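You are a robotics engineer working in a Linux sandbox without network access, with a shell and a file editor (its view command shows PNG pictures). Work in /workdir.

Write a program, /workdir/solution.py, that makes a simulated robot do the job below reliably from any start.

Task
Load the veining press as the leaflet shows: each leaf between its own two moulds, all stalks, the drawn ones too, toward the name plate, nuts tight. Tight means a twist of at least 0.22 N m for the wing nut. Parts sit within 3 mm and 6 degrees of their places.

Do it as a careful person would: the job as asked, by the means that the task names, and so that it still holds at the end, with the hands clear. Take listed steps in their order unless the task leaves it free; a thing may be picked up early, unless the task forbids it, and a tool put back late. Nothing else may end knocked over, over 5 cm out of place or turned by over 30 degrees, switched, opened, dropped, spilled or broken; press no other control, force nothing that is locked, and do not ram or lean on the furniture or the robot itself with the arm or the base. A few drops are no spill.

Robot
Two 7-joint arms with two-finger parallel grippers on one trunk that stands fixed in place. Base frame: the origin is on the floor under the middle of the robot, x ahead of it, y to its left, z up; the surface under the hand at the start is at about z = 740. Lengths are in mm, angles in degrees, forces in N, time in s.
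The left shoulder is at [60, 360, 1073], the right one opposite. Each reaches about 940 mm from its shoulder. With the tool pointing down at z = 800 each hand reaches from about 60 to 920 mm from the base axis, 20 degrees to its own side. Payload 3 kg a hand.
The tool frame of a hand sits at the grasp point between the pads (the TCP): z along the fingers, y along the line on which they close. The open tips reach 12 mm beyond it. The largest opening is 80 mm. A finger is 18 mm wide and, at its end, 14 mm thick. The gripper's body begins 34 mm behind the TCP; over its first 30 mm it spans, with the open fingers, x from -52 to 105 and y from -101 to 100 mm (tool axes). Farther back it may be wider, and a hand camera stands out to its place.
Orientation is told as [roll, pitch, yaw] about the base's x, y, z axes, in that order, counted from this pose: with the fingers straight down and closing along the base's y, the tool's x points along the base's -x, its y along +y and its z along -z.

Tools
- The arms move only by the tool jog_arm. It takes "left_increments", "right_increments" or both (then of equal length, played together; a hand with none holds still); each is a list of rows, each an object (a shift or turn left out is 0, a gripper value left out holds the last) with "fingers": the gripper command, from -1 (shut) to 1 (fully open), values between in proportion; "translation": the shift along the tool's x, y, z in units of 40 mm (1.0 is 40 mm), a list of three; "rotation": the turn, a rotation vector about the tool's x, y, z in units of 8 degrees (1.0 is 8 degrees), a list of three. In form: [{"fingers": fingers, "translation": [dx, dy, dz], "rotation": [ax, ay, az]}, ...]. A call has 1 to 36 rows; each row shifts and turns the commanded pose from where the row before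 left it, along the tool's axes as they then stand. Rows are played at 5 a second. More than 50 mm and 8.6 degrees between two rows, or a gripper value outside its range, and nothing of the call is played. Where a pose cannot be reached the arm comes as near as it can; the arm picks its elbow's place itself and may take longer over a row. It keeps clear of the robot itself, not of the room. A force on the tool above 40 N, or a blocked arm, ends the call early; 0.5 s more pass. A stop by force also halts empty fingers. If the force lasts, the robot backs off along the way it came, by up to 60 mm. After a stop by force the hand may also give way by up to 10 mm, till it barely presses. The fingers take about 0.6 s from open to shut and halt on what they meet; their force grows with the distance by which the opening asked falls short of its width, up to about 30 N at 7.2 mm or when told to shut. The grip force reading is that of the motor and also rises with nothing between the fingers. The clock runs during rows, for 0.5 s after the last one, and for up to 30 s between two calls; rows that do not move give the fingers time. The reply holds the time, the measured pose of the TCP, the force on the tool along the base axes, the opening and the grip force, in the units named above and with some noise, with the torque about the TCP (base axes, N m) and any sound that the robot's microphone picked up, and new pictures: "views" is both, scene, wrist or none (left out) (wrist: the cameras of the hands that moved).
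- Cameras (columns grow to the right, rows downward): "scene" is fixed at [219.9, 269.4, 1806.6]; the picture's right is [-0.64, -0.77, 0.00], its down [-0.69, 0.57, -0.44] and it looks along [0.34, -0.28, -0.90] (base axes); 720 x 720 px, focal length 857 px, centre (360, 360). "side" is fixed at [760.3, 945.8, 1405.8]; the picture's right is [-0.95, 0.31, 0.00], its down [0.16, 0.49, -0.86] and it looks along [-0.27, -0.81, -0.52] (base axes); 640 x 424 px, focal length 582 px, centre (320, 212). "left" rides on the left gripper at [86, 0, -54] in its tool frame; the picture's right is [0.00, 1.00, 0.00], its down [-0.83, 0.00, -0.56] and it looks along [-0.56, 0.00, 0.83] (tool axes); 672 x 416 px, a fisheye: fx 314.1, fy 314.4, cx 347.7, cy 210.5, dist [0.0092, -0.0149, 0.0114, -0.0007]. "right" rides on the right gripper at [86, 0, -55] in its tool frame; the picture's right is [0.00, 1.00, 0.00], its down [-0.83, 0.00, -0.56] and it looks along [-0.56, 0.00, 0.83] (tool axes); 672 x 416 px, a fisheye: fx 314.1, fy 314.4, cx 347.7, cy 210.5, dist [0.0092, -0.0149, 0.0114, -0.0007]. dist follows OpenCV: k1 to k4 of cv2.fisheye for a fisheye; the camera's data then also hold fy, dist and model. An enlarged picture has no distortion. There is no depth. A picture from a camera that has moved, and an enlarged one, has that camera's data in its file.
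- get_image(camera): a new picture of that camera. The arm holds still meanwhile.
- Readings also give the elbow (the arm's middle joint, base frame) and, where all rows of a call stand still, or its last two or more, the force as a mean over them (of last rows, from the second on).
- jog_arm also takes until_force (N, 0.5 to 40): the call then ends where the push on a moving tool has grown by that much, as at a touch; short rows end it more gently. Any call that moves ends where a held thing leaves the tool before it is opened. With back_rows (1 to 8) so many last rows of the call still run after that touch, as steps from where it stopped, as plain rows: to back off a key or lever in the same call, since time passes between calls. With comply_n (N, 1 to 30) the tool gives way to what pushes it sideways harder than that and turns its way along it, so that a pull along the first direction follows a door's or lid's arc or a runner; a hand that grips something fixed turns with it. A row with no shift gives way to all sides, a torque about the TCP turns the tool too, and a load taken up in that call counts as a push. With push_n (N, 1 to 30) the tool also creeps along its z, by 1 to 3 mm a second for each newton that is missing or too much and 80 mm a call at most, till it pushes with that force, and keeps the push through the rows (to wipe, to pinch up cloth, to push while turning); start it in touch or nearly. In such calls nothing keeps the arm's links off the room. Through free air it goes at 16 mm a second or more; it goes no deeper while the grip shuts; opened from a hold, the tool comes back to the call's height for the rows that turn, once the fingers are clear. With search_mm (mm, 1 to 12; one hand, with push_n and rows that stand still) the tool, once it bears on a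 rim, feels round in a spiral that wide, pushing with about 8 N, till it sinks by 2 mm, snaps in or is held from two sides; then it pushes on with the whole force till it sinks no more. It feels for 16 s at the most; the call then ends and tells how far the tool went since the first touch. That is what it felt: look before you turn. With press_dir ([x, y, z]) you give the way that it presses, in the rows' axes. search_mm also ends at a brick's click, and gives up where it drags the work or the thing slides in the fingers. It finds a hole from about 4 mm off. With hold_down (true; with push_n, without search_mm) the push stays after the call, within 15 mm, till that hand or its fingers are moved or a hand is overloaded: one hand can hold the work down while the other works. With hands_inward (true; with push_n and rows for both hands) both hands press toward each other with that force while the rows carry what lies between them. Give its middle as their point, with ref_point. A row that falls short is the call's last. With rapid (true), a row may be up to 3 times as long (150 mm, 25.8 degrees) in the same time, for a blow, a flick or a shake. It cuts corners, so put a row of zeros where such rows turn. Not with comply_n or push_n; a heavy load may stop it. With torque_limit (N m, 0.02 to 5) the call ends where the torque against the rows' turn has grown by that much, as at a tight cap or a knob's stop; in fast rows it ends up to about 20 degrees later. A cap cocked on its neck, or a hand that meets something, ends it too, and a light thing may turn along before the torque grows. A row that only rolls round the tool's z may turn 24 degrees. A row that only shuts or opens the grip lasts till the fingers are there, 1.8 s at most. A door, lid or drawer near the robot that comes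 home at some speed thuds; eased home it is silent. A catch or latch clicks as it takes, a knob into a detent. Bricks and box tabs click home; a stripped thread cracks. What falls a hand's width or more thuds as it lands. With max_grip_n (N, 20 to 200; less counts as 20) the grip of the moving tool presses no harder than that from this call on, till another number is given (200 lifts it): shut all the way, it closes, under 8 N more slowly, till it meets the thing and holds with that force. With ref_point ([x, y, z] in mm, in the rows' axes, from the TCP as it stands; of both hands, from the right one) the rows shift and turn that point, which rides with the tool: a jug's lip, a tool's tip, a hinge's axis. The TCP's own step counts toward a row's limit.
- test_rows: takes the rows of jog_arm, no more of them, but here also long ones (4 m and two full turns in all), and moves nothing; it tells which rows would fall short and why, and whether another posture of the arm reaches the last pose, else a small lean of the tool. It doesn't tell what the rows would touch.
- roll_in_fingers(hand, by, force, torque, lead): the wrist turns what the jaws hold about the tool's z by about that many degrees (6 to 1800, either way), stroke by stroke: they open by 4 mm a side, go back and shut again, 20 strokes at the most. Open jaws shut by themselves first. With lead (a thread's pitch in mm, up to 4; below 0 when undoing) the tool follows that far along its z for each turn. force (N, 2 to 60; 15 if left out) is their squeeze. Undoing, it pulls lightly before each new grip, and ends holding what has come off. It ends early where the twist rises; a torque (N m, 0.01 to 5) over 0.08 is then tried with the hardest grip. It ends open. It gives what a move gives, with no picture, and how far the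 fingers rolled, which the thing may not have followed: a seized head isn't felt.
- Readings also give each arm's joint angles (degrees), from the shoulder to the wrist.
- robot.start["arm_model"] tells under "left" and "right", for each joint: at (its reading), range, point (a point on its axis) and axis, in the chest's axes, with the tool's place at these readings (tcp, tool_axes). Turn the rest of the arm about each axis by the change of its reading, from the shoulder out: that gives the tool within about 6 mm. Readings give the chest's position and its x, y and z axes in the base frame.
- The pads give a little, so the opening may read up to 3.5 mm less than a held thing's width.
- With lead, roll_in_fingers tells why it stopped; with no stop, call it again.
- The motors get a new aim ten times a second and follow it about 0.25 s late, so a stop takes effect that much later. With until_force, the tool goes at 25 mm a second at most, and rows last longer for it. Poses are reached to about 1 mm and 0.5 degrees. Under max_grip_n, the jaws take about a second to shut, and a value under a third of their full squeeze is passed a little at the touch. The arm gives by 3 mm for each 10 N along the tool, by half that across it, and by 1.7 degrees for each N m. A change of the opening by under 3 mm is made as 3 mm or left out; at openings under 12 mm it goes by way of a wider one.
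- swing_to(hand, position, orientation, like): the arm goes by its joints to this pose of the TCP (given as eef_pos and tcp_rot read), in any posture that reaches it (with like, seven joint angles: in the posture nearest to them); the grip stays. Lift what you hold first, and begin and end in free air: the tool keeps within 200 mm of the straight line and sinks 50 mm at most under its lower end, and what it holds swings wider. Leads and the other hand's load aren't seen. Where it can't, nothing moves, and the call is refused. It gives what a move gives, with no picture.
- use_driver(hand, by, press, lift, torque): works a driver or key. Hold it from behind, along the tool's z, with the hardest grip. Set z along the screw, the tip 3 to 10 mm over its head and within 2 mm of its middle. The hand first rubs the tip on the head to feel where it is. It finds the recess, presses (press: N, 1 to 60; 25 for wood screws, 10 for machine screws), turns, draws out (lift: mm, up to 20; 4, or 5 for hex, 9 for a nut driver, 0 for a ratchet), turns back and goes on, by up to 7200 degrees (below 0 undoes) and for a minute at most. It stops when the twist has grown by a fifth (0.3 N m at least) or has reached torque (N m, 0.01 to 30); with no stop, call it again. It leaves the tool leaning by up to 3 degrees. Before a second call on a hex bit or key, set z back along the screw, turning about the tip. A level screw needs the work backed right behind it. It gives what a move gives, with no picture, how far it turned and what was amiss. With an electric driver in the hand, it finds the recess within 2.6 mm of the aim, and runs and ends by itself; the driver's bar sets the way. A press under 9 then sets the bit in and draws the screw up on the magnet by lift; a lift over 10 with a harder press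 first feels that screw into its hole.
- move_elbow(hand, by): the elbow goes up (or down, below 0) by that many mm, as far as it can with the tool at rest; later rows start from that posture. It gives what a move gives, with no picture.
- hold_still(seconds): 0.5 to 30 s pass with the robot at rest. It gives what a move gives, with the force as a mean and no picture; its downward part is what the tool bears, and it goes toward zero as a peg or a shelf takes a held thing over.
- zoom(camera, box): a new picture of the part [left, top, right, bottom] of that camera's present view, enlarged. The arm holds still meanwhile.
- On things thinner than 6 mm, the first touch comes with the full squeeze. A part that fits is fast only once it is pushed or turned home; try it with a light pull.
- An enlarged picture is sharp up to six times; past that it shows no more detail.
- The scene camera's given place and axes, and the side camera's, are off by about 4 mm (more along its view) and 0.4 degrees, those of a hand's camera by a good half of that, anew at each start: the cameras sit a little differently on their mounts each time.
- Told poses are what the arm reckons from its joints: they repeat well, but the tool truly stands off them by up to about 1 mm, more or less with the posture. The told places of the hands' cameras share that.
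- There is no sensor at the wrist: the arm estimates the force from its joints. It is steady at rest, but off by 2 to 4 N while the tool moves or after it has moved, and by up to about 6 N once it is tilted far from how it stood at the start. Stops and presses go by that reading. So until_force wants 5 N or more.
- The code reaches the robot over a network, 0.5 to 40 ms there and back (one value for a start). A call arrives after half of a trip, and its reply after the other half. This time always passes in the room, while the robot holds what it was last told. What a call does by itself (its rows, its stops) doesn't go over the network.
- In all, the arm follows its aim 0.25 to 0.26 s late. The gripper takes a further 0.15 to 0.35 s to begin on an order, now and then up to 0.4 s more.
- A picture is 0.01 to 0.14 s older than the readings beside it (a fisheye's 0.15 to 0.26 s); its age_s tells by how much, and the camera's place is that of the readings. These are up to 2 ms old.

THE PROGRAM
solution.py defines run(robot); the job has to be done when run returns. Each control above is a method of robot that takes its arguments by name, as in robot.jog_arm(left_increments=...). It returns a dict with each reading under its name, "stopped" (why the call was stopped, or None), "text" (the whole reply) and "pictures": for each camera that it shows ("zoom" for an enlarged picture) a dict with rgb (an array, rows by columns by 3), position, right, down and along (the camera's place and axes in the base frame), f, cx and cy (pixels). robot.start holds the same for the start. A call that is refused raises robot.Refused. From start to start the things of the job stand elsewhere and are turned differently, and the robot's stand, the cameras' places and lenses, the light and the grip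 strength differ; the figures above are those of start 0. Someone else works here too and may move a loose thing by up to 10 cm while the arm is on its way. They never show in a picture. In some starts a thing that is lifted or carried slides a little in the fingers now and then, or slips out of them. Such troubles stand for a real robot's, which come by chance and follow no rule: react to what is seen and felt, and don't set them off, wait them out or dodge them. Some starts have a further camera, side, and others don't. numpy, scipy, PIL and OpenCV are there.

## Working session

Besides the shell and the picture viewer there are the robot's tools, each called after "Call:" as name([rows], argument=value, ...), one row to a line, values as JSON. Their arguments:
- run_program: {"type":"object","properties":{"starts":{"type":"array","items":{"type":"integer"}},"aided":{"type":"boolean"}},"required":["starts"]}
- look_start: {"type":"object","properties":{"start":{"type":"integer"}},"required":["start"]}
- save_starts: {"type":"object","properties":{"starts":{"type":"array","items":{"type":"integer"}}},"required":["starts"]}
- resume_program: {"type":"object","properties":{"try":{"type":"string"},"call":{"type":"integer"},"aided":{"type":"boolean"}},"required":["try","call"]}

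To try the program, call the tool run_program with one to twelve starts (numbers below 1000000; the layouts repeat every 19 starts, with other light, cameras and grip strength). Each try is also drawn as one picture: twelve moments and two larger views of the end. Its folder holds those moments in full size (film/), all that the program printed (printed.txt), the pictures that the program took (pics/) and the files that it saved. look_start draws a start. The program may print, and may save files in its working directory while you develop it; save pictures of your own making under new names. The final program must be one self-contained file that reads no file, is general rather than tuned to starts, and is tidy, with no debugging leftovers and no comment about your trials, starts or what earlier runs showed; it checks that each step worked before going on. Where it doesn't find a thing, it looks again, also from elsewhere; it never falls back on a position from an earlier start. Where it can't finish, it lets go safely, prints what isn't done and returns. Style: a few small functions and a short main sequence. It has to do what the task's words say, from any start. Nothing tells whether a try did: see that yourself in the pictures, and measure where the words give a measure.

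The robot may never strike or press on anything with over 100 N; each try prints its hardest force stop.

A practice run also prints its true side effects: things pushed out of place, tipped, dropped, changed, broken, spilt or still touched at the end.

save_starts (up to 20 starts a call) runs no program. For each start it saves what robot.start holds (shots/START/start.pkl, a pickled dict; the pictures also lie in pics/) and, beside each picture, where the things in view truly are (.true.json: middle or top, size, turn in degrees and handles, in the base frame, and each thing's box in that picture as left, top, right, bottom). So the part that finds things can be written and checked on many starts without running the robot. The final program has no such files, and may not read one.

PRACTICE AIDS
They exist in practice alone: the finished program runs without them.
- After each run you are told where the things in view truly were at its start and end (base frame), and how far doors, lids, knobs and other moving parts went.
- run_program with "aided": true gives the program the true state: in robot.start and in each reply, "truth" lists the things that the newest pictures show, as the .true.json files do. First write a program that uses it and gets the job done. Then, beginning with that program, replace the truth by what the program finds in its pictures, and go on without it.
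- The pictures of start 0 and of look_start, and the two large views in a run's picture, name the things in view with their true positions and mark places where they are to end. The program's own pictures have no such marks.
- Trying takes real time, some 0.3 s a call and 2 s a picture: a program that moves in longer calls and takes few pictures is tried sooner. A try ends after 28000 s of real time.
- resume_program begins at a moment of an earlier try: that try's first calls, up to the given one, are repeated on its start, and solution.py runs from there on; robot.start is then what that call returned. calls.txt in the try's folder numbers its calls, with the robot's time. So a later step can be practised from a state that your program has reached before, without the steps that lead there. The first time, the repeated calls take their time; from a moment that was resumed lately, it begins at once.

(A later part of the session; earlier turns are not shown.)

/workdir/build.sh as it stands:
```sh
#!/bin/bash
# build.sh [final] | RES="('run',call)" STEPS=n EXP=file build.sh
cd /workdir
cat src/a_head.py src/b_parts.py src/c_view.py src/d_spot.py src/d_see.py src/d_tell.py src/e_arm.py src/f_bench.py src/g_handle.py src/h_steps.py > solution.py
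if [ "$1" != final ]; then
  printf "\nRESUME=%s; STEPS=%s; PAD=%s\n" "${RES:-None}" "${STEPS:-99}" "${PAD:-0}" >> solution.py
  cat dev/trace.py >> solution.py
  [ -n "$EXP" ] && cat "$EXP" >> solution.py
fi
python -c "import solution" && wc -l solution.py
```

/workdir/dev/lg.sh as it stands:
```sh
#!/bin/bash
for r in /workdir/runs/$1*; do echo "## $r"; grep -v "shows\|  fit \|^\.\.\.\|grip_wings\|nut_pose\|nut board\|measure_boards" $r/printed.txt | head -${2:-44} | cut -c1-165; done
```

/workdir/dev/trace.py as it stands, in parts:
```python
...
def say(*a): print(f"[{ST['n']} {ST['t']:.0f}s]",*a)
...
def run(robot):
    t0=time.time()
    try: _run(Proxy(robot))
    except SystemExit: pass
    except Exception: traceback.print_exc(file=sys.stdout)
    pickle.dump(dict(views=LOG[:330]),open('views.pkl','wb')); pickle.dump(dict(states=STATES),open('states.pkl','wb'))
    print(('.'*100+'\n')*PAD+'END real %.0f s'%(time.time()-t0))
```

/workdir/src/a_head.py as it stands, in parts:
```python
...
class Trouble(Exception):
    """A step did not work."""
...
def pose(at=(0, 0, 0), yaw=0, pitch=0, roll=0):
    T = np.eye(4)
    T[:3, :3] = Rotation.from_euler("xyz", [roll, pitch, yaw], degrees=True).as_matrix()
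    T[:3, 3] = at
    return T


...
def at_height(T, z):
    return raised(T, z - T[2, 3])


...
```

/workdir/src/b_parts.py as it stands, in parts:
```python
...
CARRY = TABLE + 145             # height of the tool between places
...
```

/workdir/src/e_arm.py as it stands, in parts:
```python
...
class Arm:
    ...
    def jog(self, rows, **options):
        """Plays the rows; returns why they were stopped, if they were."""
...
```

Call:
resume_program(try="043_start112", call=1238)

```text
start 112: the program ran to its end; ended at 2066 s after 193 calls; force stops 0; side effects: none; picture: runs/048_start112/film.png
truly, at the start (base frame, mm): veining press base middle [508.0, 44.0, 789.0], turned -143.0 degrees; blue lower mould middle [651.0, 305.0, 745.0], turned -101.0 degrees; wired rose leaf middle [695.0, 24.0, 755.0], turned -80.0 degrees; blue upper mould middle [735.0, -174.0, 745.0], turned -105.0 degrees; yellow lower mould middle [736.0, 317.0, 745.0], turned -89.0 degrees; wired round leaf middle [670.0, 170.0, 755.0], turned -80.0 degrees; yellow upper mould middle [547.0, -152.0, 745.0], turned -94.0 degrees; red lower mould middle [420.0, 267.0, 745.0], turned -68.0 degrees; wired willow leaf middle [683.0, 97.0, 755.0], turned -80.0 degrees; red upper mould middle [637.0, -154.0, 745.0], turned -98.0 degrees; press bar middle [813.0, 113.0, 746.0], turned -86.0 degrees; washer middle [804.0, 309.0, 757.0], turned -88.0 degrees; washer middle [816.0, -84.0, 757.0], turned -90.0 degrees; wing nut middle [808.0, 264.0, 755.0], turned 83.0 degrees; wing nut middle [816.0, -145.0, 759.0], turned -90.0 degrees; cork block middle [700.0, 100.0, 747.0], turned -80.0 degrees
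truly, at the end (base frame, mm): veining press base middle [507.0, 45.0, 789.0], turned -144.0 degrees; blue lower mould middle [507.0, 45.0, 763.0], turned -144.0 degrees; wired rose leaf middle [495.0, 61.0, 766.0], turned -144.0 degrees; blue upper mould middle [507.0, 45.0, 773.0], turned -143.0 degrees; yellow lower mould middle [508.0, 45.0, 783.0], turned -143.0 degrees; wired round leaf middle [610.0, 129.0, 742.0], turned 91.0 degrees; yellow upper mould middle [507.0, 44.0, 793.0], turned -143.0 degrees; red lower mould middle [422.0, 267.0, 745.0], turned -67.0 degrees; wired willow leaf middle [491.0, 68.0, 799.0], turned -139.0 degrees; red upper mould middle [507.0, 45.0, 805.0], turned -143.0 degrees; press bar middle [507.0, 44.0, 816.0], turned -144.0 degrees; washer middle [549.0, 75.0, 823.0], turned -161.0 degrees; washer middle [465.0, 14.0, 822.0], turned -21.0 degrees; wing nut middle [465.0, 14.0, 842.0], turned -40.0 degrees; wing nut middle [840.0, -130.0, 746.0], turned -74.0 degrees; nut board middle [583.0, -53.0, 748.0], turned 140.0 degrees
............................................................
....................................................................................................
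....................................................................................................
....................................................................................................
....................................................................................................
....................................................................................................
....................................................................................................
....................................................................................................
....................................................................................................
....................................................................................................
....................................................................................................
....................................................................................................
....................................................................................................
....................................................................................................
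....................................................................................................
....................................................................................................
....................................................................................................
....................................................................................................
....................................................................................................
....................................................................................................
....................................................................................................
....................................................................................................
....................................................................................................
....................................................................................................
....................................................................................................
END real 322 s
```

Call:
resume_program(try="043_start107", call=444)

```text
start 107: the program ran to its end; ended at 815 s after 130 calls; force stops 0; side effects: none; picture: runs/049_start107/film.png
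truly, at the start (base frame, mm): veining press base middle [521.0, 222.0, 789.0], turned 156.0 degrees; blue lower mould middle [633.0, 483.0, 745.0], turned -78.0 degrees; wired rose leaf middle [681.0, 163.0, 755.0], turned -104.0 degrees; blue upper mould middle [734.0, -5.0, 745.0], turned -97.0 degrees; yellow lower mould middle [730.0, 431.0, 745.0], turned -80.0 degrees; wired round leaf middle [717.0, 307.0, 755.0], turned -104.0 degrees; yellow upper mould middle [440.0, 12.0, 745.0], turned -75.0 degrees; red lower mould middle [526.0, 440.0, 745.0], turned -108.0 degrees; wired willow leaf middle [699.0, 235.0, 755.0], turned -104.0 degrees; red upper mould middle [573.0, -34.0, 745.0], turned -73.0 degrees; press bar middle [810.0, 232.0, 746.0], turned -93.0 degrees; washer middle [816.0, 466.0, 757.0], turned -90.0 degrees; washer middle [816.0, 66.0, 757.0], turned -90.0 degrees; wing nut middle [816.0, 405.0, 759.0], turned -90.0 degrees; wing nut middle [816.0, 5.0, 759.0], turned -90.0 degrees; red rose pick middle [727.0, -277.0, 769.0], turned -90.0 degrees
truly, at the end (base frame, mm): veining press base middle [521.0, 222.0, 789.0], turned 156.0 degrees; blue lower mould middle [520.0, 222.0, 763.0], turned 155.0 degrees; wired rose leaf middle [529.0, 241.0, 766.0], turned 155.0 degrees; blue upper mould middle [520.0, 222.0, 773.0], turned 156.0 degrees; yellow lower mould middle [520.0, 221.0, 783.0], turned 156.0 degrees; wired round leaf middle [529.0, 241.0, 786.0], turned 155.0 degrees; yellow upper mould middle [521.0, 222.0, 793.0], turned 156.0 degrees; red lower mould middle [521.0, 222.0, 803.0], turned 155.0 degrees; wired willow leaf middle [691.0, 237.0, 755.0], turned -104.0 degrees; red upper mould middle [521.0, 222.0, 813.0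], turned 156.0 degrees; press bar middle [520.0, 223.0, 824.0], turned -24.0 degrees; washer middle [816.0, 466.0, 757.0], turned -90.0 degrees; washer middle [816.0, 66.0, 757.0], turned -90.0 degrees; wing nut middle [816.0, 405.0, 759.0], turned -90.0 degrees; wing nut middle [816.0, 5.0, 759.0], turned -90.0 degrees; cork block middle [708.0, 233.0, 747.0], turned -104.0 degrees
............................................................
....................................................................................................
....................................................................................................
....................................................................................................
....................................................................................................
....................................................................................................
....................................................................................................
....................................................................................................
....................................................................................................
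....................................................................................................
....................................................................................................
....................................................................................................
....................................................................................................
....................................................................................................
....................................................................................................
....................................................................................................
....................................................................................................
....................................................................................................
....................................................................................................
....................................................................................................
....................................................................................................
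....................................................................................................
....................................................................................................
....................................................................................................
....................................................................................................
END real 154 s
```

```bash
cd /workdir; dev/lg.sh 048; dev/lg.sh 049
```

```text
## /workdir/runs/048_start112
[1238 0s] ===== 15 fasten_nut 52.0
[1238 0s] candidates wing nut [[670, -28]]
[1240 1819s]   short left [ 0.7 -1.6 18.8  0.5  0.2 -0.1] [664.  -24.2 885. ] y-87.4 t3.3 F [ 0.  -0.3  0.7]
[1253 1833s] measure wing nut v6 None q0.00
Setback: no wing nut was found
[1286 1877s] candidates wing nut [[736, 250], [836, -130], [588, 100]]
[1296 1890s] measure wing nut v17 None q0.00
[1311 1907s] measure wing nut v20 [737.9 249.5 739.9] y59.5 t0.1 q0.97
[1312 1907s] plan 461 grips: left grip [737.9 249.5 761.5] y-30.5 t0.0 w-21 goal [465.6  13.6 836.6] y36.6 t0.0 w-13 lean 0
[1323 1926s] take wing nut w 38.8
[1336 1942s] lower touch 0.1 at [465.7  14.  858.8] aim [466.2  14.5 858.7]
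[1338 1950s] press_down {} to [465.4  13.9 857.7] w38.8 F[3.3 0.9 3.1] 
[1431 2066s] run_down from [465.6  13.8 835.8] y-132.3 t0.0 strokes ['3.4/0.1', '3.4/0.2', '3.4/0.4', '5.8/0.6']
END real 322 s
## /workdir/runs/049_start107
[444 0s] ===== 10 stack_plate press bar
[444 0s] candidates press bar [[812, 232]]
[450 647s] measure press bar v4 [809.6 231.9 740.6] y87.0 t0.2 q1.00
[450 647s] plan 0 grips: none
[450 647s] plan 0 grips: none
[474 680s] candidates cork block [[718, 232], [810, 390], [754, -330], [810, 62], [722, -294]]
[478 684s] measure cork block v11 [716.9 230.8 740. ] y76.0 t0.1 q1.00
[479 684s] plan 12 grips: left grip [748.3 222.9 762.8] y-14.0 t19.9 w-3 goal [705.5 233.6 740. ] y-104.0 t0.1 w-3 lean 20
[487 696s] pull True [716.9 230.8 740. ] y-104.0 t0.1 by 9
[488 696s] plan 6 grips: left grip [834.7 230.6 761.6] y-3.0 t20.2 w6 goal [772.7 233.9 740.5] y-93.0 t0.2 w7 lean 20
[494 705s] lower touch 4.0 at [818.1 231.6 765. ] aim [797.8 232.8 761. ]
[496 708s] pull True [809.6 231.9 740.6] y-93.0 t0.2 by 34
[500 712s] measure press bar v12 [793.8 232.4 740.7] y86.9 t0.2 q1.00
[500 712s] plan 0 grips: none
[500 712s] plan 0 grips: none
[524 745s] candidates cork block [[708, 234], [810, -6], [812, 386], [716, -338], [788, -296]]
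[528 750s] measure cork block v19 [708.2 233.  740.3] y75.9 t0.1 q1.00
[529 750s] plan 7 grips: left grip [818.9 231.  761.6] y-3.1 t20.2 w7 goal [772.8 233.5 740.6] y-93.1 t0.2 w7 lean 20
[537 762s] pull True [793.8 232.4 740.7] y-93.1 t0.2 by 18
[541 766s] measure press bar v20 [776.5 233.5 740.6] y87.0 t0.1 q1.00
[542 766s] plan 32 grips: left grip [777.2 248.5 754.6] y-93.0 t0.1 w-84 goal [520.8 222.5 818.9] y-204.3 t0.0 w-8 lean 0
[552 781s] take press bar w 32.0
[566 800s] lower touch 3.6 at [506.6 228.6 836.2] aim [506.9 228.3 832.6]
[567 807s] press_down {'search_mm': 2} to [506.4 229.3 831.9] w32.0 F[ 0.7 -0.4 -4.3] stopped in row 3 (left hand): it sank and bears again, or is held from two side
END real 154 s
```

```bash
cd /workdir; cat > dev/x_drop.py <<'E'
RND=np.random.default_rng(int(time.time()))
DROPS=int(os.environ.get('DROPS',1))
_fetch=fetch
def fetch(bench,part,*a):
    r=_fetch(bench,part,*a)
    key=('drop',ST['step'])
    if ST.get(key,0)<NDROP(ST['step']):
        ST[key]=ST.get(key,0)+1
        arm=bench.arm; goal=at_height(bench.press@r@inv(arm.hold),CARRY)
        rows=arm.rows(arm.aim,goal,arm.joints[6],40,8)
        k=int(RND.random()**1.5*len(rows)*0.85)
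        rows=rows[:k+4]; rows[k]['fingers']=(part.span+10)/40-1
        arm.jog(rows+[{}]*2); arm.aim=arm.pose
        say('DROPPED',part.name,'at',arm.pose[:3,3])
        raise Trouble('dropped')
    return r
E
cat > /tmp/x.py <<'E'
NDROP=lambda step:1
E
cat dev/x_drop.py >> /tmp/x.py; PAD=25 EXP=/tmp/x.py ./build.sh; sed -i 's/LOG\[:330\]/LOG[:420]/' dev/trace.py;  PAD=25 EXP=/tmp/x.py ./build.sh
```

```text
1419 solution.py
1419 solution.py
```

Call:
run_program(starts=[95])

```text
start 95: the program ran to its end; ended at 1052 s after 794 calls; force stops 0; side effects: none; picture: runs/050_start95/film.png
truly, at the start (base frame, mm): veining press base middle [546.0, 26.0, 789.0], turned 16.0 degrees; blue lower mould middle [617.0, 183.0, 745.0], turned -91.0 degrees; wired rose leaf middle [703.0, -50.0, 755.0], turned -94.0 degrees; blue upper mould middle [718.0, -238.0, 745.0], turned -92.0 degrees; yellow lower mould middle [724.0, 222.0, 745.0], turned 89.0 degrees; wired round leaf middle [713.0, 98.0, 755.0], turned -94.0 degrees; yellow upper mould middle [542.0, -169.0, 745.0], turned -89.0 degrees; red lower mould middle [534.0, 273.0, 745.0], turned -94.0 degrees; wired willow leaf middle [708.0, 24.0, 755.0], turned -94.0 degrees; red upper mould middle [639.0, -199.0, 745.0], turned -94.0 degrees; press bar middle [814.0, -20.0, 746.0], turned -89.0 degrees; washer middle [798.0, 283.0, 757.0], turned -95.0 degrees; washer middle [808.0, -161.0, 757.0], turned -100.0 degrees; wing nut middle [793.0, 222.0, 759.0], turned -95.0 degrees; wing nut middle [798.0, -221.0, 759.0], turned -100.0 degrees; cork block middle [726.0, 23.0, 747.0], turned -94.0 degrees
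truly, at the end (base frame, mm): veining press base middle [546.0, 26.0, 789.0], turned 16.0 degrees; blue lower mould middle [545.0, 26.0, 763.0], turned 16.0 degrees; wired rose leaf middle [551.0, 8.0, 766.0], turned 16.0 degrees; blue upper mould middle [681.0, -175.0, 745.0], turned -91.0 degrees; yellow lower mould middle [728.0, 221.0, 745.0], turned 88.0 degrees; wired round leaf middle [713.0, 98.0, 755.0], turned -94.0 degrees; yellow upper mould middle [542.0, -169.0, 745.0], turned -89.0 degrees; red lower mould middle [534.0, 273.0, 745.0], turned -94.0 degrees; wired willow leaf middle [708.0, 24.0, 755.0], turned -94.0 degrees; red upper mould middle [625.0, -199.0, 745.0], turned -91.0 degrees; press bar middle [814.0, -20.0, 746.0], turned -89.0 degrees; washer middle [798.0, 283.0, 757.0], turned -95.0 degrees; washer middle [808.0, -161.0, 757.0], turned -100.0 degrees; wing nut middle [793.0, 222.0, 759.0], turned -95.0 degrees; wing nut middle [798.0, -221.0, 759.0], turned -100.0 degrees; nut board middle [802.0, -196.0, 748.0], turned -100.0 degrees
............................................................
....................................................................................................
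....................................................................................................
....................................................................................................
....................................................................................................
....................................................................................................
....................................................................................................
....................................................................................................
....................................................................................................
....................................................................................................
....................................................................................................
....................................................................................................
....................................................................................................
....................................................................................................
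....................................................................................................
....................................................................................................
....................................................................................................
....................................................................................................
....................................................................................................
....................................................................................................
....................................................................................................
....................................................................................................
....................................................................................................
....................................................................................................
....................................................................................................
END real 587 s
```

```bash
cd /workdir; dev/lg.sh 050 64 | tail -60
```

```text
[84 104s] name_plate_seen 0.04
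[87 107s] get_ready press [545.4  26.1 740. ] y16.0 t0.0 foot [856.  28. 740.]
[87 107s] ===== 1 stack_plate blue mould
[87 107s] candidates blue mould [[616, 182], [716, -238]]
[91 112s] measure blue mould v21 [615.8 182.6 740.8] y89.1 t0.0 q1.00
[91 112s] read_mould upper False [615.8 182.6 740.8] y-90.9 t0.0
[92 112s] plan 38 grips: left grip [616.1 197.6 754.8] y-90.9 t0.0 w-75 goal [545.4  26.1 758. ] y16.0 t0.0 w52 lean 0
[99 122s] lower touch 7.4 at [617.4 197.9 762.3] aim [616.7 198.3 754.9]
Setback: the fingers are blocked
[131 165s] candidates blue mould [[658, 238], [716, -238]]
[136 170s] measure blue mould v30 None q0.38
[140 174s] measure blue mould v31 [657.  238.8 740.9] y89.4 t0.2 q1.00
[140 174s] read_mould upper False [657.  238.8 740.9] y-90.6 t0.2
[141 174s] plan 38 grips: left grip [657.1 253.  756.2] y-90.6 t5.0 w-80 goal [545.1  26.1 758.4] y16.0 t0.0 w52 lean 5
[148 185s] lower touch 5.8 at [658.6 253.1 762.2] aim [657.3 253.2 756.4]
Setback: the fingers are blocked
[180 226s] candidates blue mould [[656, 238], [716, -238]]
[185 231s] measure blue mould v40 None q0.37
[189 235s] measure blue mould v41 [656.9 238.8 741. ] y89.4 t0.2 q1.00
[189 235s] read_mould upper False [656.9 238.8 741. ] y-90.6 t0.2
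[190 235s] plan 19 grips: left grip [656.7 223.8 755. ] y89.4 t0.2 w102 goal [545.5  26.  758.5] y16.0 t0.0 w-131 lean 0
[197 246s] lower touch 6.8 at [658.  223.5 761.9] aim [657.2 223.  755.1]
Setback: the fingers are blocked
[229 289s] candidates blue mould [[656, 238], [716, -238]]
[234 294s] measure blue mould v50 None q0.37
[238 298s] measure blue mould v51 [657.1 239.  741.1] y89.4 t0.2 q1.00
[238 298s] read_mould upper False [657.1 239.  741.1] y-90.6 t0.2
[238 298s] plan 0 grips: none
[238 298s] plan 0 grips: none
[239 298s] plan 9 grips: left grip [695.7 238.6 759.6] y-0.6 t15.2 w10 goal [636.1 239.2 741. ] y-90.6 t0.2 w11 lean 15
[244 306s] lower touch 1.5 at [694.9 238.6 761.1] aim [695.7 238.6 759.6]
[247 311s] pull True [657.1 239.  741.1] y-90.6 t0.2 by 18
[251 315s] measure blue mould v52 [638.6 239.2 740.9] y89.3 t0.1 q1.00
[251 315s] read_mould upper False [638.6 239.2 740.9] y-90.7 t0.1
[252 315s] plan 38 grips: left grip [638.7 254.2 754.9] y-90.7 t0.1 w-80 goal [545.4  26.2 758.3] y16.0 t0.0 w52 lean 0
[262 330s] take blue mould w 55.8
[263 332s] SOUND ['heard: thud']
[263 332s] DROPPED blue mould at [576.2 122.4 885.5]
Setback: dropped
[294 374s] candidates blue mould [[606, 152], [716, -238]]
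[299 378s] measure blue mould v61 None q0.42
[303 382s] measure blue mould v62 [606.8 152.6 740.4] y-230.5 t0.4 q1.00
[303 382s] read_mould upper False [606.8 152.6 740.4] y-50.5 t0.4
[304 382s] plan 36 grips: left grip [597.8 163.5 755.6] y-50.5 t4.7 w-30 goal [545.4  26.3 758.5] y16.0 t0.0 w52 lean 5
[314 397s] take blue mould w 55.8
[336 430s] ===== 2 lay_leaf rose leaf
[336 430s] candidates rose leaf [[724, -52], [728, 26], [624, -48], [634, 100], [734, 100]]
[343 443s] measure rose leaf v68 [723.4 -52.1 754.4] y-93.7 t0.1 q1.00
[346 450s] plan 35 grips: left grip [673.5 -48.8 762.2] y-183.7 t0.1 w-150 goal [545.1  26.  767.4] y16.1 t0.0 w-36 lean 0
[356 469s] take rose leaf w 3.8
[357 470s] SOUND ['heard: thud']
[357 470s] DROPPED rose leaf at [639.1 -40.6 884.7]
Setback: dropped
[390 516s] candidates rose leaf [[716, -46], [728, 26], [616, -46], [734, 100], [634, 100]]
[394 522s] face_up FACE DOWN
[394 522s] measure rose leaf v78 None q0.27
[400 533s] measure rose leaf v79 [716.7 -43.7 754.3] y-86.3 t0.1 q1.00
[403 538s] plan 35 grips: left grip [666.8 -46.9 762.2] y-176.3 t0.1 w-142 goal [545.2  26.1 767.4] y16.0 t0.0 w-37 lean 0
[413 557s] take rose leaf w 3.8
[437 586s] ===== 3 stack_plate blue mould True
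```

```bash
cd /workdir; dev/lg.sh 050 140 | tail -n +65 | head -40; python dev/show.py 050_start95 "[21,22,31,32,42,52]" 3 520
```

```text
[437 586s] ===== 3 stack_plate blue mould True
[437 586s] candidates blue mould [[716, -238]]
[443 596s] measure blue mould v87 [ 717.3 -239.   740.8] y87.5 t0.0 q1.00
[443 596s] read_mould upper True [ 717.3 -239.   740.8] y-92.5 t0.0
[444 596s] plan 38 grips: right grip [ 716.7 -254.   754.8] y87.5 t0.0 w-78 goal [545.6  25.4 767.8] y16.0 t0.0 w-158 lean 0
[454 612s] take blue mould w 55.5
[455 614s] SOUND ['heard: thud']
[455 614s] DROPPED blue mould at [ 650.1 -131.8  884.6]
Setback: dropped
[483 650s] candidates blue mould [[700, -176]]
[487 653s] measure blue mould v96 [544.3  26.9 760.1] y16.2 t0.6 q0.88
[493 663s] measure blue mould v97 [ 700.7 -176.3  740.7] y89.4 t0.1 q0.98
[493 663s] read_mould upper True [ 700.7 -176.3  740.7] y-90.6 t0.1
[494 663s] plan 37 grips: right grip [ 700.5 -191.3  754.7] y89.4 t0.1 w-75 goal [545.3  25.9 768.3] y16.0 t0.0 w-158 lean 0
[501 672s] lower touch 7.8 at [ 701.  -191.5  762.5] aim [ 700.5 -191.3  754.7]
Setback: the fingers are blocked
[530 709s] candidates blue mould [[700, -176]]
[534 713s] measure blue mould v106 [544.   29.8 768.3] y15.8 t9.6 q0.78
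Setback: the drawing on a mould cannot be read
[564 752s] candidates blue mould [[700, -176]]
[568 755s] measure blue mould v114 [544.   29.6 768.4] y15.9 t9.6 q0.77
Setback: the drawing on a mould cannot be read
[598 795s] candidates blue mould [[700, -176]]
[602 798s] measure blue mould v122 [543.9  29.5 768.4] y16.4 t9.6 q0.77
Setback: the drawing on a mould cannot be read
[632 838s] candidates blue mould [[700, -176]]
[636 842s] measure blue mould v130 [544.2  28.  763.5] y15.8 t4.7 q0.88
[642 853s] measure blue mould v131 [ 700.5 -176.1  740.7] y89.4 t0.1 q0.98
[642 853s] read_mould upper True [ 700.5 -176.1  740.7] y-90.6 t0.1
[643 853s] plan 18 grips: right grip [ 700.6 -166.1  754.7] y-90.6 t0.1 w107 goal [545.4  26.2 768.2] y16.0 t0.0 w23 lean 0
[650 863s] lower touch 7.9 at [ 701.9 -165.4  762.7] aim [ 701.1 -165.7  754.8]
Setback: the fingers are blocked
[679 900s] candidates blue mould [[700, -176]]
[683 904s] measure blue mould v140 [544.4  26.9 760.1] y16.1 t0.7 q0.90
[689 914s] measure blue mould v141 [ 700.9 -175.9  740.6] y89.4 t0.1 q0.96
[689 914s] read_mould upper True [ 700.9 -175.9  740.6] y-90.6 t0.1
[689 914s] plan 0 grips: none
[689 914s] plan 0 grips: none
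[690 914s] plan 8 grips: right grip [ 738.3 -176.3  759.5] y-0.6 t20.0 w16 goal [ 677.9 -175.7  740.6] y-90.6 t0.1 w16 lean 20
[698 927s] pull True [ 700.9 -175.9  740.6] y-90.6 t0.1 by 20
```

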